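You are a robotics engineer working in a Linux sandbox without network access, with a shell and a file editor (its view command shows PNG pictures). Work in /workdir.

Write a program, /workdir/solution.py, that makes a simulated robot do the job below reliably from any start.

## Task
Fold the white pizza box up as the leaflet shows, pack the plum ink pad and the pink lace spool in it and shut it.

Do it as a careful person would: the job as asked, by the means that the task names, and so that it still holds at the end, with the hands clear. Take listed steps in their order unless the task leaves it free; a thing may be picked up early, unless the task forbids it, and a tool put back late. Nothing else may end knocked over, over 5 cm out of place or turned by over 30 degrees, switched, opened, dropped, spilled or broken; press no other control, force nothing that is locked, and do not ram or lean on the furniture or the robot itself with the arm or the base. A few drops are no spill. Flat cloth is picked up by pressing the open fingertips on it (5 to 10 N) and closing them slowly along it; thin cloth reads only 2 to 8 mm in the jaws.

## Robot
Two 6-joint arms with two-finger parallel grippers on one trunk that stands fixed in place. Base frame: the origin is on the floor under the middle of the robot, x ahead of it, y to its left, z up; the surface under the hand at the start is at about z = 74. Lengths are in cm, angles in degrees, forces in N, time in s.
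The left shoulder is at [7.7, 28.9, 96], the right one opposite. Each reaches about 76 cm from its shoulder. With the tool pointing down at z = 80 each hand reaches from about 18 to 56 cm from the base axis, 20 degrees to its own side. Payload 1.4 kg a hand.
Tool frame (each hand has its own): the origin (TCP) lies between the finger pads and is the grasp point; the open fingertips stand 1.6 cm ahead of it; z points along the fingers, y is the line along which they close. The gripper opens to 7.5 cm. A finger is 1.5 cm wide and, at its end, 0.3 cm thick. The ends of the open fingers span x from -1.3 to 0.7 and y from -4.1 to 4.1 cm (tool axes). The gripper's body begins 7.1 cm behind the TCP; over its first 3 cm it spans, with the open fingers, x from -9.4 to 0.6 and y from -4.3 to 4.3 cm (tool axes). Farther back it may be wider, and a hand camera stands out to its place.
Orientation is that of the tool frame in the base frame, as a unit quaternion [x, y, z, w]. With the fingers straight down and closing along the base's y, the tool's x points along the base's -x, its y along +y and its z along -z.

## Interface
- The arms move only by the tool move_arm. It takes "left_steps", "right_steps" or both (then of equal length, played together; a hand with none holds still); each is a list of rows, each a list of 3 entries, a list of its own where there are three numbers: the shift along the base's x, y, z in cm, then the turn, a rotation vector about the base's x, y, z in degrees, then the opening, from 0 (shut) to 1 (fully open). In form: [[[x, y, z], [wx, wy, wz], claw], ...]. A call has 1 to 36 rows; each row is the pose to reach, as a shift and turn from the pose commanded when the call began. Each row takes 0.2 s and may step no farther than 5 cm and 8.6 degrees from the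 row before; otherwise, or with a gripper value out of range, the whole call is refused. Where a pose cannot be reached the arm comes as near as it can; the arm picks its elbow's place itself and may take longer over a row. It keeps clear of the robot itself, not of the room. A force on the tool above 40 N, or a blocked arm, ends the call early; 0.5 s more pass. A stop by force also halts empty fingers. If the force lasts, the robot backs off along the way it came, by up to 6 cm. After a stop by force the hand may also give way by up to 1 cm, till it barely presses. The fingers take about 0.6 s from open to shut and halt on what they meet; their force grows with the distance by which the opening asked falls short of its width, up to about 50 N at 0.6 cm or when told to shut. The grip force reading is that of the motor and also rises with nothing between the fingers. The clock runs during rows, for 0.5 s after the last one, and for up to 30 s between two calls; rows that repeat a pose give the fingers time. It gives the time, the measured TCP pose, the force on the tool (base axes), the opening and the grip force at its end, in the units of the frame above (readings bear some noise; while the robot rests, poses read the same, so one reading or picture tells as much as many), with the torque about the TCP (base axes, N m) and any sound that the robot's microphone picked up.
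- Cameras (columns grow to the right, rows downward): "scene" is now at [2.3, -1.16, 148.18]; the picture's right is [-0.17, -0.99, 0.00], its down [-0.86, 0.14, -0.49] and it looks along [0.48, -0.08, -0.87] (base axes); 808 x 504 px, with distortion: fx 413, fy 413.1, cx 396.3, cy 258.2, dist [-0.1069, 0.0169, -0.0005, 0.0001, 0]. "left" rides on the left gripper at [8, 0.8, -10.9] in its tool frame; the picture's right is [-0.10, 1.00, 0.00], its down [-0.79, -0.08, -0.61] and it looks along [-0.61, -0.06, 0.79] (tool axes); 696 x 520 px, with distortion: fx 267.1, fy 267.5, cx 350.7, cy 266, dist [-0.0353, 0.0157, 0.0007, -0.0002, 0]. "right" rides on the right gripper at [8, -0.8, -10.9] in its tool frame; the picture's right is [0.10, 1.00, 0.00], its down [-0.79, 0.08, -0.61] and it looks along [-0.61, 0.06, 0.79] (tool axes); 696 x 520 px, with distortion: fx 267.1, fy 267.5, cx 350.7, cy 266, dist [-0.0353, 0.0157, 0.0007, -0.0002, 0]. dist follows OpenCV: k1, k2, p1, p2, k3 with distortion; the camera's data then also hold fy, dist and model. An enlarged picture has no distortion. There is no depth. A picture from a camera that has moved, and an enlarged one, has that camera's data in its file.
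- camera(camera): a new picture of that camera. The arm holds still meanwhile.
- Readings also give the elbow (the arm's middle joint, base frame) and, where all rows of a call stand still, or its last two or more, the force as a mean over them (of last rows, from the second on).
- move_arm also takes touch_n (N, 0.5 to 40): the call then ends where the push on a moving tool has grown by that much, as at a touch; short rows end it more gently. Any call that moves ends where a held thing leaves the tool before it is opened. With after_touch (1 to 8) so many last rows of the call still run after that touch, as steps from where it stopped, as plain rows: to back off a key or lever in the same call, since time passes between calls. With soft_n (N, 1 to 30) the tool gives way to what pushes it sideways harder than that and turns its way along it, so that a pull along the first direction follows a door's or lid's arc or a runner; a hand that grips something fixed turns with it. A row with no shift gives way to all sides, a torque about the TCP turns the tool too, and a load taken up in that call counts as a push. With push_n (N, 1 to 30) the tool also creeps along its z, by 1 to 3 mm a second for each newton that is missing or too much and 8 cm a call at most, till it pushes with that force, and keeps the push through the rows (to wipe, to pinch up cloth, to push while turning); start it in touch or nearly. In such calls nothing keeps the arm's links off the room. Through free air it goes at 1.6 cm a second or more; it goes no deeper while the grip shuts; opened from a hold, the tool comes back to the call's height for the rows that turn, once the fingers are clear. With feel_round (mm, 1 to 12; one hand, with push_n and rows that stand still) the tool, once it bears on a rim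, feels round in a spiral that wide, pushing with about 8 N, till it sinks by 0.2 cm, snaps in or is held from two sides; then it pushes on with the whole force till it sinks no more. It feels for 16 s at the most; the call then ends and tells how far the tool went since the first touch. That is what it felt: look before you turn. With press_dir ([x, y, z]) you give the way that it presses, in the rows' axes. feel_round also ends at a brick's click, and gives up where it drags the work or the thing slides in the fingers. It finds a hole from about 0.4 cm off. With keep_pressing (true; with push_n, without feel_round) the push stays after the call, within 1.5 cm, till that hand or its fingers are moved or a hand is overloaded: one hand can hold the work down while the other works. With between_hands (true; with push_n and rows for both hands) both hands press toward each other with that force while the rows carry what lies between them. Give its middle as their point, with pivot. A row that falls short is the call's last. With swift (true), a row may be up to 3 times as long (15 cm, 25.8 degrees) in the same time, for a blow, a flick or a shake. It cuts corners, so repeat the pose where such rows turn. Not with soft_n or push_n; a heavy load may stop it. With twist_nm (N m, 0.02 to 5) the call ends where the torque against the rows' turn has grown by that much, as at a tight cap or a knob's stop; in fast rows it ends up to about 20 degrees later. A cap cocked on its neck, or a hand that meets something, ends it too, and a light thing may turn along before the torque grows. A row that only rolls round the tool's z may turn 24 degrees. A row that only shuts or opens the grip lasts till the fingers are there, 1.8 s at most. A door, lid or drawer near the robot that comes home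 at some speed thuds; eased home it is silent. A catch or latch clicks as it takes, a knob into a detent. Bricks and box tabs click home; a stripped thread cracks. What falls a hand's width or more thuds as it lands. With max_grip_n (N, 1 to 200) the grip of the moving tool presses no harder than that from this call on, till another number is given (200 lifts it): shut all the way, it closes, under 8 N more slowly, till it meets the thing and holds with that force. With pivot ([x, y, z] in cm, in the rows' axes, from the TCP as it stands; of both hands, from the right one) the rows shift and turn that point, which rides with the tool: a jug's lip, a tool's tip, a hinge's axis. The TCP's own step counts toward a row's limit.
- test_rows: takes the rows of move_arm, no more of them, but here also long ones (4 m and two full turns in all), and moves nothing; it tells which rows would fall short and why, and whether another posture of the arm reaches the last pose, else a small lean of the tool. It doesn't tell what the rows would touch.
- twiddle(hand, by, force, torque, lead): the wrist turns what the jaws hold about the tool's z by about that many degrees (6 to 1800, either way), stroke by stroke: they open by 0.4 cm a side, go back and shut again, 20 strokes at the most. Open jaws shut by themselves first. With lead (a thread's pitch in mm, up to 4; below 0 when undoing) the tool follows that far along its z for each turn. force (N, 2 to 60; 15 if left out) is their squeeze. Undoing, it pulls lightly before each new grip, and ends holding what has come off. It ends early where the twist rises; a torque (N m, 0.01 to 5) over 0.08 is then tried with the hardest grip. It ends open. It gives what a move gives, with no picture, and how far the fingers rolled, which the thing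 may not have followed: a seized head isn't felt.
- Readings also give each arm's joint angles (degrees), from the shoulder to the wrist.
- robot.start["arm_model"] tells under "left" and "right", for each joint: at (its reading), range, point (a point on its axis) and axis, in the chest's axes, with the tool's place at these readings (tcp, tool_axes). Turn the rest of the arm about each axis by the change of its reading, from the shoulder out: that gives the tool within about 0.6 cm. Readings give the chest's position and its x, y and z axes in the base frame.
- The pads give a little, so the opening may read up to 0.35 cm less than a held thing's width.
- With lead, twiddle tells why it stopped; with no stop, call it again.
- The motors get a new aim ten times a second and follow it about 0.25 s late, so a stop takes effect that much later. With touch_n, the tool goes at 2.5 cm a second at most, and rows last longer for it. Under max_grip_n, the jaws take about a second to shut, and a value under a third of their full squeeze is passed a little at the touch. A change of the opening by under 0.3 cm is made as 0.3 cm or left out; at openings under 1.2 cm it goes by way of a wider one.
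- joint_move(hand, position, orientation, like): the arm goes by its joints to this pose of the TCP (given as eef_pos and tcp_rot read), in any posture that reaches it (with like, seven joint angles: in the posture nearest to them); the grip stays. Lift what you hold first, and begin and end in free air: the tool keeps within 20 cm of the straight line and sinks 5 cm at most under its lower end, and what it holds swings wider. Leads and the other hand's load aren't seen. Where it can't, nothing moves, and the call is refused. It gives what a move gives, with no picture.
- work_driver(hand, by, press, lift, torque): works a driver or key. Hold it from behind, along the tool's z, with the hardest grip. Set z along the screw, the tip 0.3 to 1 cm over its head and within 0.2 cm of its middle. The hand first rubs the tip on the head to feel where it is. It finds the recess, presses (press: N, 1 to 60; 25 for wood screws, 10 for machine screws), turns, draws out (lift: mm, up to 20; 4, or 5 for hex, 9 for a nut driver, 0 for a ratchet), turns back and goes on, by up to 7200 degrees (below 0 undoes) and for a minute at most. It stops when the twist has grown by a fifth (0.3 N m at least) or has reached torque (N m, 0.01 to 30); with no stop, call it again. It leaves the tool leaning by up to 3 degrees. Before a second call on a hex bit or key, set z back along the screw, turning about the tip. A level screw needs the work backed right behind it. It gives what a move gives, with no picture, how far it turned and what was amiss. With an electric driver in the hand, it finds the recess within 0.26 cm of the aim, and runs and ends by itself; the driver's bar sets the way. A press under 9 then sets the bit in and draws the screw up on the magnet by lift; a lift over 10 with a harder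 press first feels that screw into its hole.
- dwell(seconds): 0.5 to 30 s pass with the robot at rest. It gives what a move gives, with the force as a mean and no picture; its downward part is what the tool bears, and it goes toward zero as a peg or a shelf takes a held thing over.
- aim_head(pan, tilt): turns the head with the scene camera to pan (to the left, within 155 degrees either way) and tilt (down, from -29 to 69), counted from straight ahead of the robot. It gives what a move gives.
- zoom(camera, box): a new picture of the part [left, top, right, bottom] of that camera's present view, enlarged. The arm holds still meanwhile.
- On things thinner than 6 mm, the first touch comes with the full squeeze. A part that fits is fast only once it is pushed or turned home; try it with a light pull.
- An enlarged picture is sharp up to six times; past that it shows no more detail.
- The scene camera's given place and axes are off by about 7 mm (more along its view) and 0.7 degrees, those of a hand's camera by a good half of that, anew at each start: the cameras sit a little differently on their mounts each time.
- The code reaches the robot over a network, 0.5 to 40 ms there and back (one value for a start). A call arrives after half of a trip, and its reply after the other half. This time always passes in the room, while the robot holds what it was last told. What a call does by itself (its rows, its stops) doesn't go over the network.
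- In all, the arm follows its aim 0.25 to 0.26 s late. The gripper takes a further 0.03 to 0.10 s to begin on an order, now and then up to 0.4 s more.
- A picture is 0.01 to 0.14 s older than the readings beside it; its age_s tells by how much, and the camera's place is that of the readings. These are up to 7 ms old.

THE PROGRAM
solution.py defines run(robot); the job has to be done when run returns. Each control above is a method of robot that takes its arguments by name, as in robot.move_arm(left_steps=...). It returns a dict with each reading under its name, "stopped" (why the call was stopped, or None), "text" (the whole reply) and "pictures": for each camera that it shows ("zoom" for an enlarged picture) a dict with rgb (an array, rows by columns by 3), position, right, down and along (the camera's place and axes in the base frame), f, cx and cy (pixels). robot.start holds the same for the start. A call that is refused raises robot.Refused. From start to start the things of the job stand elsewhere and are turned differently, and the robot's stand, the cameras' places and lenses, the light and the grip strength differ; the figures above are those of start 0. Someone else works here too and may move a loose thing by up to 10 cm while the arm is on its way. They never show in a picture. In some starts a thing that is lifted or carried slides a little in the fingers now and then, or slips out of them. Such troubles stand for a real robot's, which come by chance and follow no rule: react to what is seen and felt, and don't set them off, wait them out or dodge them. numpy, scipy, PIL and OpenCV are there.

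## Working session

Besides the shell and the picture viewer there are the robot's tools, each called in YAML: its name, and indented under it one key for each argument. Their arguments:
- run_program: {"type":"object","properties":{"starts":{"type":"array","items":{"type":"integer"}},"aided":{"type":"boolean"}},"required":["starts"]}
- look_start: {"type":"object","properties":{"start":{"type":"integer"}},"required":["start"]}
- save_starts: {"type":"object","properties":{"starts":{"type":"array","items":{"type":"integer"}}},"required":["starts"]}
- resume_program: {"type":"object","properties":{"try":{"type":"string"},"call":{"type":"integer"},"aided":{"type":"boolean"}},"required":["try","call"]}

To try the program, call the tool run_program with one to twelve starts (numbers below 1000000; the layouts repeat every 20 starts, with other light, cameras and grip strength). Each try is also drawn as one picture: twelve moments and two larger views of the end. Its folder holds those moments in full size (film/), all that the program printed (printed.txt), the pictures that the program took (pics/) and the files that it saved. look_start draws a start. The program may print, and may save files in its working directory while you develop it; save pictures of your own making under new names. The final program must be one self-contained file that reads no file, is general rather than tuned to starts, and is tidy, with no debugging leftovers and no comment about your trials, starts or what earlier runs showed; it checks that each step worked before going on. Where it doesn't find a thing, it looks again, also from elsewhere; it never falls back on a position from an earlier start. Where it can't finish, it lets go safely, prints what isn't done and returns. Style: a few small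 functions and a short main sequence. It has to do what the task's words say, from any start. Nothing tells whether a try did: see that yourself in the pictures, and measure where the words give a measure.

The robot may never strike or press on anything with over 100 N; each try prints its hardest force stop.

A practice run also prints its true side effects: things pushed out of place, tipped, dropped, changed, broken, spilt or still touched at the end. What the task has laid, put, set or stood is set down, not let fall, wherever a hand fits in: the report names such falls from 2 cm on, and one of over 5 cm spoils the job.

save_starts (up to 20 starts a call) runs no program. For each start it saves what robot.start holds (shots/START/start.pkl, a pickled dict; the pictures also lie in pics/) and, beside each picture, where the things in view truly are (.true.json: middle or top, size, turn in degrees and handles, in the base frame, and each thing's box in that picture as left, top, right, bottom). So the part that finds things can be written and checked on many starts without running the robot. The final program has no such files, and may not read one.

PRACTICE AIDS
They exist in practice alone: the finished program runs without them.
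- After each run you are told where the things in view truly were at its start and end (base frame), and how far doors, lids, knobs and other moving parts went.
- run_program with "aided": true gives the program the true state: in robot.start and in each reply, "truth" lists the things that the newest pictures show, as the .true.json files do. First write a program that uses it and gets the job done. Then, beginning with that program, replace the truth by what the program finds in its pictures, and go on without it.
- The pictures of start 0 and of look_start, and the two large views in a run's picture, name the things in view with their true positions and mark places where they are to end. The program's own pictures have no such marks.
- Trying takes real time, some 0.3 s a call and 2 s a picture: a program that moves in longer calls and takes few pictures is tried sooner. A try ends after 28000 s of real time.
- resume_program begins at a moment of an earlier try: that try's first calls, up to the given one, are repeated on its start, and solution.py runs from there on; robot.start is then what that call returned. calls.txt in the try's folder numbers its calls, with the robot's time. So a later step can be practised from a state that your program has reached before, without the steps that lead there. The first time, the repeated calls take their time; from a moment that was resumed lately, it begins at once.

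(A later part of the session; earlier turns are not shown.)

```bash
cd /workdir; cat src/f_packing.py src/g_main.py
```

```text
# ---------------------------------------------------------------- the items

SPOTS = {PAD.name: (2.6, 2.1), SPOOL.name: (-2.6, -3.8)}
LANE = ((-16.5, -32.0), (-16.0, -5.0))     # the way past the lid
GRIP_HEIGHT = 0.4


def top_of(item, place):
    return item.rim @ turn(place[2] * UP).T + [*place[:2], TABLE + item.height]


def in_box_frame(cell, points):
    return (points - cell.box[0]) @ cell.box[1]


def is_packed(cell, item, place):
    """Whether the item lies in the tray, clear of where the wings and the flap come down."""
    u, v, _ = in_box_frame(cell, top_of(item, place)).T
    return abs(u).max() < 7.8 and v.min() > -8.2 and v.max() < 6.8


def hand_view(cell, hand):
    cam = Camera(cell.call("camera", camera=hand)["pictures"][hand])
    return cell.model[hand].camera(cam, cell.read(hand))


def views(cell, item):
    """Pictures of the item's side of the table, then of the rest of it, then from the hands."""
    s = SIGN[item.hand]
    for sides in ((12 * s, 52 * s), (-22, 22), (-12 * s, -52 * s)):
        yield cell.picture(np.array([(x, y, TABLE) for x in (22, 62) for y in sides]))
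    for hand, way in (("left", cell.way((0, 4, 15), attitude(90, 10), OPEN)),
                      (item.hand, way_in(WORLD, (36, 38 * s, 17), attitude(180, 10), OPEN))):
        cell.go(hand, cell.swing(hand, way) + [way])
        view = hand_view(cell, hand)
        cell.park(hand)
        yield view


def locate(cell, item):
    """Finds an item, and notes it as something to keep clear of unless it lies in the tray."""
    cell.items.pop(item.name, None)
    for view in views(cell, item):
        place = find_item(view, item)
        if place is not None:
            if abs(in_box_frame(cell, top_of(item, place).mean(0))).max() > 8.6:
                cell.items[item.name] = (item, place)
            return place
    raise Stopped(f"the {item.name} is not in sight")


def in_the_way(cell):
    """Points on what stands up from the table: the box's walls, its lid and the loose items."""
    points = np.vstack([skin_of(cell.box, cell.angles), *(top_of(*known) for known in cell.items.values())])
    return np.vstack([points[points[:, 2] > TABLE + 0.7], np.zeros(3)])


def room_among(things, hand, postures, opening):
    return gap_between(spheres(hand, postures, opening), (things, 0))


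def over(R, place, w, opening=0.0):
    """The pads' middle over this place, the fingertips w above the table."""
    return way_in(WORLD, np.array([*place[:2], w]) + 0.9 * R[:, 0], R, opening)


def attitude_for(cell, item, place, opening):
    """An upright attitude in which the hand has room to come down on the item at this place."""
    def room(R):
        told = joints(hand, *cell.model[hand].order(over(R, place, 1)))
        descent = [joints(hand, *over(R, place, w)[:2]) for w in (GRIP_HEIGHT, 2.5, 5, 8)]
        return min(within_limits(told).min() / 24, room_among(things, hand, descent, opening), 0.5)

    hand, things = item.hand, in_the_way(cell)
    own, turns = ((place[2] + 90) % 180 - 90, (90, 270)) if item is PAD else (0, (90, 120, 150, 60, 180, 30))
    return max((attitude(own + SIGN[hand] * more, 0, tilt) for tilt in (0, 5, -5, 10, -10) for more in turns), key=room)


def above(cell, hand, way):
    """A point over this way point from which the hand can swing past the box to its parking place."""
    things, rest = in_the_way(cell), joints(hand, *parked(hand)[:2])
    for up in (7, 10, 13, 16, 20):
        if room_among(things, hand, np.linspace(joints(hand, way.p + up * UP, way.R), rest, 16), way.opening) > 2:
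            break
    return way._replace(p=way.p + up * UP)


def pick(cell, item):
    """Grips an item, after a close look at it. Returns its place and the hand's attitude."""
    hand, place = item.hand, locate(cell, item)
    cell.items.pop(item.name, None)
    for _ in range(4):
        R = attitude_for(cell, item, place, OPEN)
        cell.go(hand, cell.swing(hand, above(cell, hand, over(R, place, 1, OPEN))))
        cell.go(hand, [over(R, place, 5.3, OPEN)] * 2)
        before, place = place, find_item(hand_view(cell, hand), item, place)
        if place is None:
            raise Stopped(f"the {item.name} is gone")
        if math.dist(place[:2], before[:2]) < 1.5:
            break
    if item is PAD:
        R = turn(((place[2] - before[2] + 90) % 180 - 90) * UP) @ R
    cell.go(hand, [over(R, place, w, OPEN) for w in (3.5, GRIP_HEIGHT, GRIP_HEIGHT)], cm=1)
    cell.go(hand, [over(R, place, GRIP_HEIGHT)] * 7, max_grip_n=14)
    check_grip(cell, item)
    return place, R


def check_grip(cell, item):
    if abs(cell.width(item.hand) - item.width) > 0.8:
        raise Stopped(f"the {item.name} is not in the fingers")


def low_route(cell, item, stops, first, last):
    """Way points along these stops, just high enough to clear what is in the way; the hand turns from first to last."""
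    hand, things, ways = item.hand, in_the_way(cell), []
    places = np.vstack([np.linspace(a, b, int(math.dist(a, b) / 1.5) + 2) for a, b in zip(stops, stops[1:])])
    rolls = np.linspace(*(joints(hand, *over(R, place, 1)[:2])[5] for R, place in ((first, stops[0]), (last, stops[-1]))), len(places))
    for place, roll in zip(places, rolls):
        R = links(hand, np.r_[joints(hand, *over(first, place, 1)[:2])[:5], roll]).R
        below = things[np.linalg.norm(things[:, :2] - place, axis=1) < item.rim.max() + 2.8, 2] - TABLE
        w = below.max(initial=np.interp(place[0], (26, 30), (4.8, 2))) + 1.3 + GRIP_HEIGHT    # higher near the trunk
        while w < 20 and room_among(things, hand, [joints(hand, *over(R, place, w)[:2])], item.width) < 1.2:
            w += 1
        ways.append(over(R, place, w))
    return ways + [over(last, stops[-1], w)]


def bring(cell, item, start, R, stops, end, level):
    """Carries the item that is held from start by the stops to end, and sets it down there."""
    hand, opening = item.hand, item.width + 1.3
    last = over(attitude_for(cell, item, end, opening), end, GRIP_HEIGHT + level)
    cell.go(hand, low_route(cell, item, [start[:2], *stops, end[:2]], R, last.R), cm=2)
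    check_grip(cell, item)
    cell.go(hand, [last._replace(p=last.p + 0.8 * UP)], cm=1.5)
    check_grip(cell, item)
    cell.go(hand, [last._replace(force=-3 * UP)] * 2, cm=0.4)
    loose = last._replace(opening=opening)
    cell.go(hand, [loose] * 4 + [above(cell, hand, loose)], cm=2)
    cell.park(hand)


def put_aside(cell, item):
    """Moves an item that lies where the blank is to be folded to a bare spot beside that."""
    start, R = pick(cell, item)
    x, y = GRID[..., 0], SIGN[item.hand] * GRID[..., 1]
    merit = np.minimum(cell.bare, 6) - 0.03 * abs(x - start[0]) - abs(y - item.keep_off - 6) / 4
    merit[(x > 52) | (x < max(cell.table_edge + 4, 28))] -= 9
    bring(cell, item, start, R, [], np.array([*GRID[np.unravel_index(merit.argmax(), merit.shape)][:2], 0]), 0)


def try_packing(cell):
    """The poses that packing passes through; the weight of the item keeps them over the table."""
    for item in (PAD, SPOOL):
        stops = [(*stop, 6) for stop in LANE if item is SPOOL] + [(*SPOTS[item.name], 1)]
        cell.go(item.hand, [cell.way(stop, attitude(90 * SIGN[item.hand]), OPEN, force=-1.5 * UP) for stop in stops])
        cell.park(item.hand)


def pack(cell, item):
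    start, R = pick(cell, item)
    u, v, _ = in_box_frame(cell, top_of(item, start).mean(0))
    stops = [*(LANE[int(u < -12):] if v < -9 else ()), SPOTS[item.name]]
    *stops, end = ((cell.box[0] + cell.box[1] @ (*stop, 0))[:2] for stop in stops)
    bring(cell, item, start, R, stops, np.array([*end, place_of(cell.box)[2]]), CARD)


# ---------------------------------------------------------------- the job

Step = namedtuple("Step", "what act limits clicks", defaults=[0])


def tray_stages():
    """Steps in groups; within a group, a step that fails may call for an earlier one again."""
    for s in (-1, 1):
        yield [Step(f"crease the {SIDE[s]} side", partial(crease_side, s=s), {SIDE[s]: (7.5 + 1.5 * s, 125)})]
    for s, side in SIDE.items():
        yield [Step(f"bend the {side} side", partial(bend_side, s=s), {side: (22, 125)}),
               Step(f"stand the {side} side up", partial(raise_side, s=s), {side: (89.3, 105)})]
    for hand in HANDS:
        for s in SIDE:
            yield [Step(f"fold the {ear_name(s, hand)} in", partial(fold_ear, s=s, hand=hand), {ear_name(s, hand): (74, 110)})]
    yield [Step("lift the front", lift_front, {"front+inner": (8, 250)}),
           Step("raise the front wall", raise_front, {"front": (25, 125), "front+front+inner": (76, 400)}),
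           Step("lock the inner wall", roll_front, {"front": (84, 96)}, clicks=1)]


LID_STEPS = [Step("raise the back wall", raise_back, {"back": (28, 100)}),
             *(Step(f"fold the {SIDE[s]} wing in", partial(fold_wing, s=s), {SIDE[s] + " wing": (83, 110)}) for s in (-1, 1)),
             Step("fold the flap in", fold_flap, {"flap": (50, 125)})]
SHUT = Step("shut the lid", shut, {"back": (78, 100), "back+lid": (173, 200)})


def back_off(cell, hand, aside):
    """Eases the hand, opens it a little and draws it back, so far aside from the other hand."""
    p, R = cell.model[hand].tool(joints(hand, *cell.read(hand)))
    here = Way(p + 0.2 * UP + aside * unit((p - cell.read(OTHER[hand])[0]) * [1, 1, 0]), R, cell.width(hand), TIP, np.zeros(3))
    loose = here._replace(opening=min(here.opening + 2, OPEN))
    back = loose._replace(p=here.p - 7 * R[:, 2] + UP)
    raised = Way(*links(hand, joints(hand, back.p, R) - [0, 14, 0, 0, 0, 0])[:2], *loose[2:])
    if math.dist(p, parked(hand).p) > 5:
        cell.go(hand, [here, loose, loose, loose, back] + [raised] * int(back.p[2] < TABLE + 17), cm=2)


def withdraw(cell):
    """Lets go of whatever the hands hold and takes them away, last the one that holds the box."""
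    holder = cell.hold.hand if cell.hold else "left"
    for hand in (OTHER[holder], holder):
        for aside in (0, 3):
            with suppress(Stopped):
                back_off(cell, hand, aside)
            with suppress(Stopped):
                cell.park(hand)
                break
    cell.hold = cell.pinch = None


def is_done(cell, step):
    return cell.clicks >= step.clicks and all(low <= sum(cell.angles[name] for name in names.split("+")) <= high
                                              for names, (low, high) in step.limits.items())


def make_room(cell, act, **options):
    """Brings the box to where the arms have room for an act."""
    for _ in range(4):
        place = Rehearsal(cell, act, **options).best_place()
        if abs((place - place_of(cell.box)) * [1, 1, 0.4]).max() < 1:
            return
        carry(cell, place)


def try_step(cell, step, attempt, refusals):
    """Makes one attempt at a step; returns why it was stopped, if it was."""
    act = partial(step.act, attempt=attempt)
    try:
        make_room(cell, act, refusals=refusals)
        act(cell)
        return ""
    except Stopped as why:
        withdraw(cell)
        with suppress(Stopped):
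            cell.look(*dict.fromkeys("+".join(step.limits).split("+")))
        return str(why)


def achieve(cell, steps):
    """Works toward the last of these steps, always at the first one that is not seen to be done."""
    attempts, refusals = Counter(), ""
    while not is_done(cell, steps[-1]):
        step = next(step for step in steps if not is_done(cell, step))
        if attempts[step.what] == 5:
            raise Unfinished(step.what)
        refusals += try_step(cell, step, min(attempts[step.what], 3), refusals)
        attempts[step.what] += 1


def persist(cell, what, attempt):
    """Repeats an attempt till it says that it has worked."""
    for _ in range(5):
        try:
            if attempt():
                return
        except Stopped:
            withdraw(cell)
    raise Unfinished(what)


def clear_away(cell, item):
    if SIGN[item.hand] * locate(cell, item)[1] > item.keep_off:
        return True
    put_aside(cell, item)
    return False


def stow(cell, item):
    if not cell.pinch:
        cell.look("back", "lid")
        if is_packed(cell, item, locate(cell, item)):
            return True
    make_room(cell, try_packing, berth=8)
    release_wall(cell)
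    pack(cell, item)
    return False


def prepare(cell):
    persist(cell, "find the flat box", partial(survey, cell))
    for hand in HANDS:
        persist(cell, f"measure the {hand} arm", partial(calibrate, cell, hand))
    for item in (PAD, SPOOL):
        persist(cell, f"move the {item.name} out of the way", partial(clear_away, cell, item))


def do_job(cell):
    for steps in (*tray_stages(), LID_STEPS):
        achieve(cell, steps)
    for item in (PAD, SPOOL, PAD):    # packing the second may have upset the first
        persist(cell, f"pack the {item.name}", partial(stow, cell, item))
    achieve(cell, [*LID_STEPS, SHUT])


def run(robot):
    cell = Cell(robot)
    try:
        prepare(cell)
        do_job(cell)
    except Unfinished as step:
        withdraw(cell)
        print(f"Not done: {step}, and what comes after it.")
```

```bash
cd /workdir; cat src/a_geometry.py src/d_survey.py
```

```text
"""Folds a flat pizza box blank, packs an ink pad and a lace spool in it and shuts it.

Lengths are in cm, angles in degrees, forces in N. The box frame has its origin under the middle
of the box's floor, u away from the robot, v toward the front wall (the robot's left) and w up.
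"""
import copy
import math
import re
from collections import Counter, namedtuple
from contextlib import suppress
from functools import partial

import cv2
import numpy as np
from scipy.ndimage import map_coordinates
from scipy.optimize import least_squares, minimize
from scipy.spatial.distance import cdist
from scipy.spatial.transform import Rotation

TABLE = 74.0
CARD = 0.28
X, Y, UP = np.eye(3)


class Unfinished(Exception):
    """A step of the job cannot be done."""


# ---------------------------------------------------------------- geometry

def cs(angle):
    return math.cos(math.radians(angle)), math.sin(math.radians(angle))


def unit(vector):
    return np.asarray(vector, float) / np.linalg.norm(vector)


def turn(vector):
    """Rotation matrix of a rotation vector in degrees."""
    return cv2.Rodrigues(np.radians(np.asarray(vector, float)))[0]


def turn_of(R):
    skew = np.array([R[2, 1] - R[1, 2], R[0, 2] - R[2, 0], R[1, 0] - R[0, 1]]) / 2
    sine = math.hypot(*skew)
    return skew * math.degrees(math.atan2(sine, (np.trace(R) - 1) / 2)) / max(sine, 1e-12)


def box_at(x, y, yaw):
    """The box frame of a box that lies at this place on the table."""
    return np.array([x, y, TABLE]), turn(yaw * UP)


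def place_of(box):
    return np.array([box[0][0], box[0][1], math.degrees(math.atan2(box[1][1, 0], box[1][0, 0]))])


def cut_pattern():
    """The blank's panels: name -> (parent, point on the crease, crease axis, outline lying flat)."""
    def mirrored(half):
        return half + [(-u, v) for u, v in half[::-1]]

    panels = {
        "floor": (None, (0, 0), X, mirrored([(8.65, -7.9), (8.65, 7.9)])),
        "front": ("floor", (0, 7.9), X, mirrored([(8.75, 7.9), (8.75, 12.72)])),
        "top": ("front", (0, 12.72), X, mirrored([(8.38, 12.72), (8.35, 13.4)])),
        "inner": ("top", (0, 13.4), X, mirrored([(8.35, 13.4), (8.08, 17.95), (6.5, 17.95), (6.3, 18.25),
                                                 (3.2, 18.25), (3.0, 17.95)])),
        "back": ("floor", (0, -7.9), -X, mirrored([(8.65, -12.7), (8.65, -7.9)])),
        "lid": ("back", (0, -12.7), -X, mirrored([(8.22, -27.47), (8.22, -12.7)])),
        "flap": ("lid", (0, -27.5), -X, mirrored([(6.55, -31.38), (7.7, -27.5)])),
    }
    wall = [(8.65, -7.58), (13.45, -7.58), (13.45, 7.58), (8.65, 7.58)]
    front_ear = [(8.95, 7.58), (13.25, 7.58), (13.25, 11.6), (12.3, 13.53), (8.95, 13.53)]
    back_ear = [(8.95, -13.03), (12.27, -13.03), (13.25, -11.1), (13.25, -7.58), (8.95, -7.58)]
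    wing = [(8.22, -26.62), (12.15, -25.2), (12.15, -17.6), (11.0, -15.4), (9.8, -14.0), (8.9, -13.4), (8.22, -13.3)]
    for s, side in SIDE.items():
        for name, parent, point, axis, outline in (
                (side, "floor", (s * 8.65, 0), -s * Y, wall),
                (side + " front ear", side, (0, 7.58), X, front_ear),
                (side + " back ear", side, (0, -7.58), -X, back_ear),
                (side + " wing", "lid", (s * 8.2, 0), -s * Y, wing)):
            panels[name] = (parent, point, axis, [(s * u, v) for u, v in outline][::s])
    return panels


SIDE = {1: "far", -1: "near"}
PANELS = cut_pattern()


def folded(angles):
    """Rotation and shift that take each flat panel to its place in the box frame."""
    placed = {None: (np.eye(3), CARD / 2 * UP)}
    for name, (parent, point, axis, _) in PANELS.items():
        R, p = turn(axis * angles.get(name, 0.0)), np.array([*point, 0.0])
        placed[name] = (placed[parent][0] @ R, placed[parent][0] @ (p - R @ p) + placed[parent][1])
    del placed[None]
    return placed


def corners(box, angles):
    points = [np.array(PANELS[name][3]) @ R[:, :2].T + t for name, (R, t) in folded(angles).items()]
    return np.vstack(points) @ box[1].T + box[0]


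# ---------------------------------------------------------------- the arms

HANDS = ("left", "right")
SIGN = {"left": 1, "right": -1}
OTHER = {"left": "right", "right": "left"}
DOWN = np.diag([-1.0, 1.0, -1.0])
LIMITS = np.array([[-148, 173], [-88, 118], [22, 169], [-88, 88], [2, 178], [-118, 118]], float)
WRIST_TO_TCP = np.array([4.4, 0.0, 16.63])
TIP = np.array([0.62, 0.0, 1.52])                    # a fingertip's corner on the camera's side
HEEL = np.array([-1.0, 0.0, 1.52])                   # its other corner
PALM = np.array([-9.4, 0.0, -6.0])                   # the edge of the plate that the fingers stand on
SERVO = np.array([330, 345, 360, 14, 12, 10])        # N m / rad; this give shows in the readings
FLEX = np.array([1600, 2100, 1100, 105, 115, 100])   # N m / rad; this give does not
OPEN = 7.5

# Spheres (frame, x, y, z, radius); the frames are the tool's, the wrist's and the forearm's.
ARM_SPHERES = np.array([
    [0, -8.9, 3.2, -8.8, 0.5], [0, -8.9, -3.2, -8.8, 0.5], [0, -1.1, 3.2, -7.5, 0.7], [0, -1.1, -3.2, -7.5, 0.7],
    [0, -4.5, 1.8, -14.1, 1.7], [0, -4.5, -1.8, -14.1, 1.7], [0, 8.0, 0.0, -11.6, 1.8], [1, 7.7, 1.6, -1.2, 1.9],
    [1, 0.0, 0.3, 1.1, 3.7], [1, 6.6, -0.1, -0.1, 3.3], [2, 1.2, 1.9, 0.7, 3.1], [2, 1.0, -0.2, -0.8, 4.7],
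    [2, -5.3, 0.6, 0.1, 4.3], [2, -15.3, -2.7, -1.2, 3.6]])
FINGER_SPHERES = np.array([
    [0, 0.0, 0.6, 1.1, 0.6], [0, -2.8, 1.0, -2.3, 0.8], [0, -0.2, 2.4, -4.6, 0.6], [0, -9.2, 2.1, -5.9, 0.6], [0, -5.5, 2.3, -4.3, 0.6]])
TRUNK_CORNER = np.array([16.2, 85.5])                # x and z of the trunk's front top edge

Links = namedtuple("Links", "p R frames points axes")


def links(hand, q):
    """Forward kinematics."""
    s = SIGN[hand]
    foot, base = np.array([6, 30 * s, 96.0]), turn(-s * q[0] * UP)
    fore, pitch = base @ turn((q[1] + q[2] - 90) * Y), base @ turn((q[1] + q[2] + q[3] - 180) * Y)
    shoulder = foot + 2 * base[:, 0]
    elbow = shoulder + base @ turn(q[1] * Y) @ [0, 0, 26.4]
    knuckle = elbow + fore @ [24.5, 0, 6.0]
    wrist = knuckle - 7.4 * pitch[:, 2]
    yawed = pitch @ turn(s * (q[4] - 90) * X)
    R = yawed @ turn(s * q[5] * UP) @ DOWN
    p = wrist + R @ WRIST_TO_TCP
    return Links(p, R, ((p, R), (wrist, pitch), (knuckle, fore)), (foot, shoulder, elbow, knuckle, wrist, wrist),
                 (-s * UP, base[:, 1], base[:, 1], base[:, 1], s * pitch[:, 0], s * yawed[:, 2]))


def joints(hand, p, R):
    """Inverse kinematics; beyond its reach the arm is stretched out."""
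    s = SIGN[hand]
    w = p - R @ WRIST_TO_TCP - [6, 30 * s, 96]
    heading = math.degrees(math.atan2(w[1], w[0]))
    M = turn(-heading * UP) @ R @ DOWN
    pitch = math.atan2(M[0, 2], M[2, 2])
    r, z = math.hypot(w[0], w[1]) - 2 + 7.4 * math.sin(pitch), w[2] + 7.4 * math.cos(pitch)
    upper, lower = 26.4, math.hypot(24.5, 6)
    d = min(max(math.hypot(r, z), 2.0), upper + lower - 1e-6)
    shoulder = math.atan2(r, z) - math.acos((upper**2 + d**2 - lower**2) / (2 * upper * d))
    elbow = math.pi - math.acos((upper**2 + lower**2 - d**2) / (2 * upper * lower)) + math.atan2(6, 24.5)
    return np.degrees([-s * math.radians(heading), shoulder, elbow, pitch + math.pi - shoulder - elbow,
                       math.pi / 2 - s * math.asin(np.clip(M[1, 2], -1, 1)), s * math.atan2(M[1, 0], M[1, 1])])


def within_limits(q):
    """How far each joint is from its nearer end."""
    return np.minimum(q - LIMITS[:, 0], LIMITS[:, 1] - q)


def torques(hand, q, tip, force):
    """Joint torques that press the tool's point tip on something with this force."""
    arm = links(hand, q)
    return np.cross(arm.axes, arm.p + arm.R @ tip - np.array(arm.points)) @ force / 100


def spheres(hand, postures, opening):
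    """Centres and radii of the spheres that make up the arm, in all these postures."""
    table = np.vstack([ARM_SPHERES, *((FINGER_SPHERES + [0, 0, opening / 2, 0, 0]) * [1, 1, side, 1, 1] for side in (1, -1))])
    arms = [links(hand, q) for q in postures]
    p, R = (np.array([[frame[part] for frame in arm.frames] for arm in arms])[:, table[:, 0].astype(int)] for part in (0, 1))
    return (p + (R @ table[:, 1:4, None])[..., 0]).reshape(-1, 3), np.tile(table[:, 4], len(postures))


def gap_between(a, b):
    return (cdist(a[0], b[0]) - a[1][:, None] - b[1]).min()


def attitude(azimuth, lean=0.0, tilt=0.0):
    """Tool pointing down with its camera toward azimuth, leaning that way and tilted sideways."""
    return turn(azimuth * UP) @ turn(tilt * X) @ turn(lean * Y) @ np.diag([1.0, -1.0, -1.0])


def facing(azimuth, lean, tilt, toward):
    """Attitude with the gripper's body tilted toward a direction, and the finger on that side."""
    finger = int(np.sign(attitude(azimuth)[:, 1] @ toward))
    return attitude(azimuth, lean, finger * tilt), finger


class ArmModel:
    """Where the tool and its camera truly are, for a pose as the motors read it.

    The parameters are the foot's shift (3) and lean (2), the joints' offsets (6) and sag (4)
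    and the camera's shift (3) and turn (3) on its mount.
    """
    MEAN = np.r_[np.zeros(4), -1.2, np.zeros(6), 0.25, 0.55, 0.9, -0.5, np.zeros(6)]
    SPREAD = np.r_[2, 2, 2, 0.7, 0.9, 2, 2, 2, 4, 3, 3, 0.15, 0.2, 0.2, 0.3, 0.35, 0.35, 0.35, 0.4, 0.4, 0.4]

    def __init__(self, hand):
        self.hand, self.x = hand, self.MEAN.copy()

    def tool(self, q, x=None):
        x = self.x if x is None else x
        wrist = -cs(q[1] + q[2] + q[3] - 180)[1]
        elbow = 0.7 * cs(q[1] + q[2] - 104)[0] + 0.3 * wrist
        sag = x[11:15] * [cs(q[1])[1] + elbow, elbow, wrist, cs(q[4] - 90)[1]]
        arm = links(self.hand, q + x[5:11] + np.r_[0, sag, 0])
        foot, lean = np.array([6, 30 * SIGN[self.hand], 92.0]), turn([x[3], x[4], 0])
        return foot + x[:3] + lean @ (arm.p - foot), lean @ arm.R

    def order(self, way):
        """The pose to command so that the tool truly gets to this way point and presses as asked."""
        p, R = way.p, way.R
        for _ in range(3):
            got_p, got_R = self.tool(joints(self.hand, p, R))
            p, R = p + way.p - got_p, way.R @ got_R.T @ R
        q = joints(self.hand, p, R)
        give = np.degrees(torques(self.hand, q, way.tip, way.force) * (1 / SERVO + 1 / FLEX)) if way.force.any() else 0
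        return links(self.hand, q + give)[:2]

    def mounted(self, cam, read, tool, x):
        p, R = read[1].T @ (cam.p - read[0]) + x[15:18], turn(x[18:]) @ read[1].T @ cam.R
        return cam.at(tool[0] + tool[1] @ p, tool[1] @ R)

    def camera(self, cam, read):
        return self.mounted(cam, read, self.tool(joints(self.hand, *read)), self.x)

    def learn(self, fingertips, views):
        """Fits the model to sights of the hand's own fingertips and of the flat blank."""
        def residuals(z):
            x = self.MEAN + z * self.SPREAD
            out = [z]
            for cam, read, points, pixels in fingertips:
                out.append((self.mounted(cam, read, (np.zeros(3), np.eye(3)), x).pixels(points) - pixels).ravel() / 0.5)
            for cam, read, q, seen, centre, weight in views:
                now = self.mounted(cam, read, self.tool(q, x), x)
                R = now.R @ seen.R.T
                out.append(weight @ np.r_[now.p - centre - R @ (seen.p - centre), turn_of(R)])
            return np.concatenate(out)

        result = least_squares(residuals, (self.x - self.MEAN) / self.SPREAD, loss="soft_l1", f_scale=2.5, max_nfev=8)
        self.x = self.MEAN + result.x * self.SPREAD
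        return result.fun[len(self.x):]


# ---------------------------------------------------------------- getting to know the room and the arms

# Poses of the left hand for looking at the blank: x and y from its middle, height, azimuth, lean, tilt.
VIEWS = ((-6, 8, 13, 170, -5, 0), (-6, 12, 10, 150, 0, 15), (-8, 8, 8, 120, 35, -10), (0, 12, 8, 82, 35, 10), (-2, 8, 11, 82, 0, -45),
         (-10, -8, 9, 82, 35, -20), (2, -10, 8, 82, 30, -10), (-2, -12, 10, 105, 35, 30), (0, 14, 11, 150, 20, 50), (2, 16, 11, 180, 5, 50),
         (0, 10, 8, 210, 35, 10), (0, 8, 8, 225, 20, -10), (-2, 0, 11, 225, -5, 45), (-8, -10, 8, 220, 5, 0))


def survey(cell):
    """Finds the blank and takes it as the measure of where the head's camera truly is."""
    cell.park(*HANDS)
    for pan, tilt in ((5, 63), (0, 68), (18, 56), (-18, 56)):
        cell.call("aim_head", pan=pan, tilt=tilt)
        cell.eye = Camera(cell.call("camera", camera="scene")["pictures"]["scene"])
        fit, cell.white, place = find_blank(cell.eye, cell.hidden(cell.eye))
        if fit > 0.55:
            break
    else:
        return False
    cell.box = box_at(*place)
    map_table(cell)
    cell.look()
    cam, _, _ = fit_flat(cell.picture(corners(cell.box, {})), cell.box[0], cell.box, (8, 4, 2, 2), 0.8, 0.8)
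    cell.eye = cell.eye.at(cam.p, cam.R)
    map_table(cell)
    return True


def map_table(cell):
    """Maps the tall white things that stand beyond the blank, and where the table is bare."""
    outline = (FACES @ cell.box[1].T + cell.box[0] - GRID[0, 0])[..., 1::-1] / CELL
    blank = cv2.dilate(fill(np.zeros(GRID.shape[:2], np.uint8), outline, 1), np.ones((5, 5))) > 0
    cell.white = np.percentile(cell.eye.from_above(cell.eye.whiteness())[blank], 65)
    white = cell.eye.from_above(cell.evidence(cell.eye))
    red, green, _ = cell.eye.from_above(cell.eye.image).transpose(2, 0, 1) + 1
    redness, x = red / green, GRID[..., 0]
    beyond = (x > cell.box[0][0] + 8) & ~blank & (white > 0) & (redness < np.median(redness[blank]) + 0.07)
    solid = cv2.morphologyEx(cv2.morphologyEx(beyond.astype(np.uint8), cv2.MORPH_CLOSE, np.ones((3, 3))), cv2.MORPH_OPEN, np.ones((17, 17)))
    _, labels = cv2.connectedComponents(solid)
    tall = solid * np.isin(labels, labels[x > 75])    # what is tall hides the table far behind it
    cell.obstacles = cv2.morphologyEx(tall, cv2.MORPH_CLOSE, np.ones((1, 31)))
    cell.distances = CELL * (cv2.distanceTransform(1 - cell.obstacles, cv2.DIST_L2, 5) - cv2.distanceTransform(cell.obstacles, cv2.DIST_L2, 5))
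    wood = (white < 0) & (redness < np.median(redness[white < 0]) + 0.08)
    cell.bare = CELL * cv2.distanceTransform(cv2.medianBlur((wood | blank).astype(np.uint8), 3), cv2.DIST_L2, 5)
    on_table = np.median(cell.bare[:, abs(GRID[0, :, 1]) < 25], axis=1) > 2
    cell.table_edge = min(corners(cell.box, {})[:, 0].min(), x[on_table, 0].min(initial=99) - 2)


def sight_of_blank(cell, hand, cam, read, reaches):
    """What a picture from the hand tells of its camera's true place; None if the blank's rim is not found."""
    model, q = cell.model[hand], joints(hand, *read)
    centre = model.tool(q)[0]
    seen, firmness, hits = fit_flat(model.camera(cam, read), centre, cell.box, reaches, reaches[0] / 12, reaches[0] / 6)
    spread = np.linalg.inv(firmness + 1e-3 * np.eye(6)) + np.diag(np.repeat([0.08, 0.12], 3) ** 2)
    return (cam, read, q, seen, centre, np.linalg.cholesky(np.linalg.inv(spread)).T) if hits > 40 else None


def calibrate(cell, hand):
    """Learns how far the arm's readings are off by looking at the flat blank from several sides."""
    model, s = cell.model[hand], SIGN[hand]
    middle = np.array([np.clip(cell.box[0][0], 37, 44), cell.box[0][1] / 2 - 3 + 3 * (s > 0), 0])
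    pictures, fingertips, sights = [], [], []
    for x, y, w, azimuth, lean, tilt in VIEWS:
        way = way_in(WORLD, middle + (x, s * y, w), attitude(s * azimuth, lean, s * tilt), OPEN)
        with suppress(Stopped):
            cell.go(hand, cell.swing(hand, way) + [way] * 2, cm=4.5, deg=8.4)
        cam, read = Camera(cell.call("camera", camera=hand)["pictures"][hand]), cell.read(hand)
        pictures.append((cam, read))
        tips = finger_corners(cam, read, cell.width(hand))
        fingertips += [(cam, read, *tips)] if tips else []
        sights += filter(None, [sight_of_blank(cell, hand, cam, read, (50, 30, 16, 8, 4, 2)[min(2 * len(sights), 2):])])
        model.learn(fingertips, sights)
    cell.park(hand)
    sights = list(filter(None, (sight_of_blank(cell, hand, cam, read, (8, 4, 2)) for cam, read in pictures)))
    misfit = model.learn(fingertips, sights)
    return cell.look() < 0.3 and len(sights) > len(VIEWS) // 2 and np.median(abs(misfit)) < 1.5
```

```bash
cd /workdir; cat src/c_cell.py
```

```text
# ---------------------------------------------------------------- the robot and what it knows

Way = namedtuple("Way", "p R opening tip force")
Hold = namedtuple("Hold", "hand way")
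WORLD = box_at(0, 0, 0)
SWING_SHARES = (0, 0.06, 0.12, 0.2, 0.3, 0.42)
ROOMY_PLACES = np.array([[40.0, 6.0, 0.0], [40.0, 14.0, -16.0]])


class Stopped(Exception):
    """A move did not end as planned; the step has to be begun anew."""


def way_in(frame, point, R, opening=0.0, finger=0, force=(0, 0, 0), part=TIP):
    """A way point: a finger's tip (0: the middle between both) at this point, pressing with this force."""
    tip, R = part + finger * opening / 2 * Y, frame[1] @ R
    return Way(frame[0] + frame[1] @ point - R @ tip, R, opening, tip, frame[1] @ force)


def in_step(ways):
    """Pairs up the hands' way points; a hand that has run out of them stays at its last."""
    count = max(map(len, ways.values()))
    return [{hand: own[min(i, len(own) - 1)] for hand, own in ways.items()} for i in range(count)]


def parked(hand):
    return way_in(WORLD, (30, 42 * SIGN[hand], 22), attitude(140 * SIGN[hand]), OPEN)


class Cell:
    def __init__(self, robot):
        self.robot, self.reply = robot, robot.start
        self.model = {hand: ArmModel(hand) for hand in HANDS}
        self.aim = {hand: self.read(hand) for hand in HANDS}
        self.opening, self.unsure = dict.fromkeys(HANDS, OPEN), set(HANDS)
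        self.box, self.angles = box_at(*ROOMY_PLACES[0]), dict.fromkeys(PANELS, 0.0)
        self.eye, self.obstacles, self.distances, self.table_edge = None, np.zeros(GRID.shape[:2], np.uint8), None, 0.0
        self.white, self.bare, self.items, self.hold, self.pinch, self.clicks = 1.0, None, {}, None, None, 0

    def call(self, control, **arguments):
        try:
            self.reply = {**self.reply, **getattr(self.robot, control)(**arguments)}
        except self.robot.Refused as why:
            raise Stopped(why) from why
        self.clicks += self.reply["text"].count("click")
        return self.reply

    def wait(self, seconds):
        self.call("dwell", seconds=seconds)

    def read(self, hand):
        return np.array(self.reply[hand + "_eef_pos"], float), Rotation.from_quat(self.reply[hand + "_tcp_rot"]).as_matrix()

    def width(self, hand):
        return self.reply[hand + "_width"]

    def feel(self, hand, tip):
        """Where this point of the tool truly is and the force that it exerts, from the joints' give."""
        q = joints(hand, *self.read(hand))
        give = joints(hand, *self.aim[hand]) - q
        p, R = self.model[hand].tool(q - give * SERVO / FLEX)
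        weight = np.array([1, 1, 1, 7, 7, 7])
        return p + R @ tip, np.linalg.lstsq(torques(hand, q, tip, np.eye(3)) * weight[:, None], weight * SERVO * np.radians(give), rcond=None)[0]

    def miss(self, hand, way):
        """How far the fingertip is from this way point."""
        return math.dist(self.feel(hand, way.tip)[0], way.p + way.R @ way.tip)

    def way(self, *arguments, **options):
        return way_in(self.box, *arguments, **options)

    def swing(self, hand, way):
        """Way points that take the hand to this one by an even turn of its joints."""
        model = self.model[hand]
        start, end = joints(hand, *self.aim[hand]), joints(hand, *model.order(way))
        stops = np.linspace(start, end, int(abs(end - start).max() / 7) + 2)[1:-1]
        return [Way(*model.tool(q), way.opening, TIP, np.zeros(3)) for q in stops] + [way]

    def move(self, ways, cm=3.0, deg=7.5, **options):
        """Takes each hand through its way points, at most cm and deg a row."""
        goals = [{hand: (*self.model[hand].order(way), way.opening) for hand, way in stage.items()} for stage in in_step(ways)]
        for _ in range(12):
            rows = self.rows_through(goals, cm, deg)
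            goals = self.play(rows[:36], options) + rows[36:]
            if not goals:
                return
        raise Stopped("the move does not come to an end")

    def rows_through(self, goals, cm, deg):
        rows, last = [], dict(self.aim)
        for goal in goals:
            legs = {hand: (p - last[hand][0], turn_of(R @ last[hand][1].T)) for hand, (p, R, _) in goal.items()}
            count = max(1, *(math.ceil(max(np.linalg.norm(shift) / cm, np.linalg.norm(spin) / deg) - 1e-3) for shift, spin in legs.values()))
            rows += [{hand: (last[hand][0] + shift * i / count, turn(spin * i / count) @ last[hand][1], goal[hand][2])
                      for hand, (shift, spin) in legs.items()} for i in range(1, count + 1)]
            last.update(goal)
        return rows

    def play(self, rows, options):
        """One call of move_arm. Returns the rows that are left if it ended because card slid out of the jaws."""
        steps = {hand + "_steps": [[(row[hand][0] - self.aim[hand][0]).tolist(), turn_of(row[hand][1] @ self.aim[hand][1].T).tolist(),
                                    min(row[hand][2] / OPEN, 1.0)] for row in rows] for hand in rows[0]}
        reply = self.call("move_arm", **steps, **options)
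        short = re.search(r"out of reach.*?row (\d+).*", reply["text"])
        for row in rows[:int(short[1]) - 1] if short else rows:
            self.aim.update({hand: goal[:2] for hand, goal in row.items()})
        self.opening.update({hand: goal[2] for hand, goal in rows[-1].items()})
        meant = {hand: (*self.aim[hand], self.opening[hand]) for hand in HANDS}
        if reply["stopped"]:
            self.aim = {hand: self.read(hand) for hand in HANDS}
        if reply["stopped"] or short:
            self.unsure = set(HANDS)
        if reply["stopped"] and "left the tool" in reply["stopped"]:
            row = re.search(r"row (\d+)", reply["stopped"])
            return [{**meant, **rest} for rest in rows[min(int(row[1]) if row else 36, len(rows)) - 1:]]
        if reply["stopped"] or short:
            raise Stopped(reply["stopped"] or short[0])
        return []

    def go(self, hand, ways, **options):
        self.move({hand: ways}, **options)

    def park(self, *hands):
        """Takes the hands aside. After a stop only a move by the joints makes the commanded pose known again."""
        self.move({hand: self.swing(hand, parked(hand)) for hand in hands}, cm=4.5, deg=8.4)
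        for hand in sorted(self.unsure & set(hands)):
            p, R = self.aim[hand]
            with suppress(Stopped):
                self.call("joint_move", hand=hand, position=p.tolist(), orientation=Rotation.from_matrix(R).as_quat().tolist())
                self.unsure.remove(hand)

    def touch(self, hand, way):
        """Lowers the fingertip on to the surface at this way point and corrects the arm's height by it."""
        in_air = np.clip(self.feel(hand, way.tip)[1][2], -4, 0)
        for depth in np.arange(0, 1.7, 0.2):
            self.go(hand, [way._replace(p=way.p - depth * UP)] * 2, cm=0.4)
            tip, force = self.feel(hand, way.tip)
            if force[2] < in_air - 6:
                self.model[hand].x[2] -= tip[2] - (way.p + way.R @ way.tip)[2]
                return
        raise Stopped("nothing under the fingertip")

    def picture(self, around, half=120):
        """An enlarged picture of these points from the head."""
        pixels = self.eye.pixels(around)
        size = np.array(self.eye.image.shape[1::-1])
        half = min(max(half, *((np.ptp(pixels, axis=0) / 2 + 18) * [1, 1.6])), 300) * np.array([1, 1 / 1.6])
        middle = np.clip((pixels.min(0) + pixels.max(0)) / 2, half, size - half)
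        reply = self.call("zoom", camera="scene", box=[int(edge) for edge in (*(middle - half), *(middle + half))])
        return Camera(reply["pictures"]["zoom"]).at(self.eye.p, self.eye.R)

    def hidden(self, cam):
        return hidden_by_robot(cam, [links(hand, joints(hand, *self.read(hand))) for hand in HANDS])

    def evidence(self, cam):
        return card_evidence(cam, self.hidden(cam), self.white)

    def look(self, *free, **expected):
        """Measures the box's place and the named creases anew; returns how far the box has moved."""
        before, place, angles = corners(self.box, {})[:4], place_of(self.box), {**self.angles, **expected}
        for tries in range(4):
            lost = tries == 1 and fit < 0.9
            cam = self.picture(corners(box_at(*place), angles), 220 if lost else 120)
            rows, columns = np.array([(20, 90), (20, 170), (80, 90), (80, 170)]).T
            lift = cv2.getPerspectiveTransform(np.float32([columns, rows]).T.copy(), np.float32(cam.pixels(GRID[rows, columns])))
            faces, backdrop = self.evidence(cam), cv2.warpPerspective(self.obstacles, lift, cam.image.shape[1::-1])
            if lost:
                place, angles = search_box(cam, faces, backdrop, place_of(self.box), {**self.angles, **expected}), {**self.angles, **expected}
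            found, bent, fit = fit_box(cam, faces, backdrop, place, angles, [*free, *expected])
            settled, place, angles = math.dist(found[:2], place[:2]) < 2 and not lost, found, {**angles, **bent}
            if settled and fit > 0.8:
                self.box, self.angles = box_at(*place), angles
                return np.linalg.norm(corners(self.box, {})[:4] - before, axis=1).max()
        raise Stopped("the box does not look as it should")

    def make_sure(self):
        """Ends the step if the box is no longer where the hands are heading."""
        if self.look() > 1.5:
            raise Stopped("the box has been moved")

    def clearance(self, points, berth=0.0):
        """How far each point is from the leaflet, which leans back, and from the items with this berth round them."""
        height = points[:, 2] - TABLE
        cells = (points[:, :2] - 0.45 * height[:, None] * [1, 0] - GRID[0, 0, :2]) / CELL
        gaps = [0.9 * map_coordinates(self.distances, cells.T, order=1, mode="nearest")]
        for item, place in self.items.values():
            beside = abs((points - [*place[:2], TABLE]) @ turn(place[2] * UP))[:, :2] - item.rim.max(0)[:2]
            gaps.append(np.maximum(beside.max(1) - berth, height - item.height - 3 * berth))
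        return np.min(gaps, axis=0)


class Rehearsal(Cell):
    """Takes down the poses of a step without moving, to judge where the box should lie for it."""

    def __init__(self, cell, act, berth=0.0, refusals=""):
        self.__dict__.update(cell.__dict__, angles=dict(cell.angles), stages=[{}], latest={}, swung=[], shapes=[], berth=berth)
        self.caution = {limit: 1.5 * refusals.count(words) for limit, words in (("trunk", "body"), ("arms", "other arm"), ("joints", "joint"))}
        self.look()
        act(self)

    def call(self, control, **arguments):
        return self.reply

    def swing(self, hand, way):
        self.swung.append(way)
        return [way]

    def move(self, ways, **options):
        stages = in_step(ways)
        self.latest = stages[-1]
        for stage in stages:
            known = self.stages[-1]
            change = max(np.linalg.norm(way.p - known[hand].p) / 3 + np.linalg.norm(way.R - known[hand].R) / 0.5
                         + np.linalg.norm(way.force - known[hand].force) / 8 if hand in known else 9 for hand, way in stage.items())
            if change > (0.3 if stage is stages[-1] else 1):
                self.stages.append({**known, **stage})

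    def park(self, *hands):
        self.swung += [way for hand, way in self.stages[-1].items() if hand in hands]
        self.stages.append({hand: way for hand, way in self.stages[-1].items() if hand not in hands})

    def touch(self, hand, way):
        self.go(hand, [way])

    def feel(self, hand, tip):
        way = self.latest[hand]
        return way.p + way.R @ tip, way.force

    def look(self, *free, **expected):
        self.angles.update(expected)
        self.shapes.append(skin_of(WORLD, self.angles) - WORLD[0])
        return 0.0

    def margins(self, place):
        """The room (about in cm) that the step has with the box at this place, by what limits it."""
        box = box_at(*place)
        R = box[1] @ self.box[1].T
        shape = np.vstack(self.shapes) @ box[1].T + box[0]
        found = {"table": [place[0] - 5.5 - self.table_edge + 1], "things": [self.clearance(shape, self.berth).min()],
                 "joints": [], "trunk": [], "arms": [9]}
        solids = {}
        for stage in self.stages:
            for hand, way in stage.items():
                if id(way) not in solids:
                    there = way._replace(p=box[0] + R @ (way.p - self.box[0]), R=R @ way.R, force=R @ way.force)
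                    solids[id(way)] = self.judge(hand, there, any(way is other for other in self.swung), found)
            if len(stage) == 2:
                found["arms"] += [gap_between(*pair) - 0.7 for pair in zip(*(solids[id(way)] for way in stage.values()))]
        return {limit: min(values) - self.caution.get(limit, 0) for limit, values in found.items()}

    def judge(self, hand, way, swung, found):
        """Notes the room that the arm has at a way point and on its swing there. Returns its spheres, as told and as they truly are."""
        told, true, rest = (joints(hand, *pose) for pose in (self.model[hand].order(way), way[:2], parked(hand)[:2]))
        found["table"].append(2 + (way.p[0] - self.table_edge - 1) * np.clip(-way.force[2] / 8, 0, 1))
        found["joints"].append((within_limits(told) / [3, 3, 7, 3, 3, 3]).min() - math.dist(links(hand, true).p, way.p))
        told, true = (spheres(hand, [q + share * (rest - q) for share in (SWING_SHARES if swung else (0,))], way.opening) for q in (told, true))
        for centres, radii in (told, true):
            beyond = centres[:, ::2] - TRUNK_CORNER
            found["trunk"].append((np.hypot(*np.maximum(beyond, 0).T) + np.minimum(beyond.max(1), 0) - radii).min() - 0.7)
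        found["things"].append((self.clearance(true[0], 1) - true[1]).min())
        return told, true

    def best_place(self):
        """Where the box lies now if there is room enough, else the nearest place with more of it."""
        here = place_of(self.box)

        def crowding(place):
            room = np.array(list(self.margins(place).values()))
            detour = np.linalg.norm((place - np.array([here, ROOMY_PLACES[0]])) * [1, 1, 0.3], axis=1).sum()
            return np.log(np.exp(-2 * room).sum() + 0.4) / 2 + 0.008 * detour + (place[2] / 45) ** 4

        if min(self.margins(here).values()) > 0.9:
            return here
        start = min(here, *ROOMY_PLACES, key=crowding)
        simplex = np.vstack([start, start + np.diag([4, -5, 10])])
        best = minimize(crowding, start, method="Nelder-Mead", options=dict(initial_simplex=simplex, maxfev=70, xatol=0.4, fatol=0.01))
        return best.x if best.fun < crowding(here) - 0.1 else here
```

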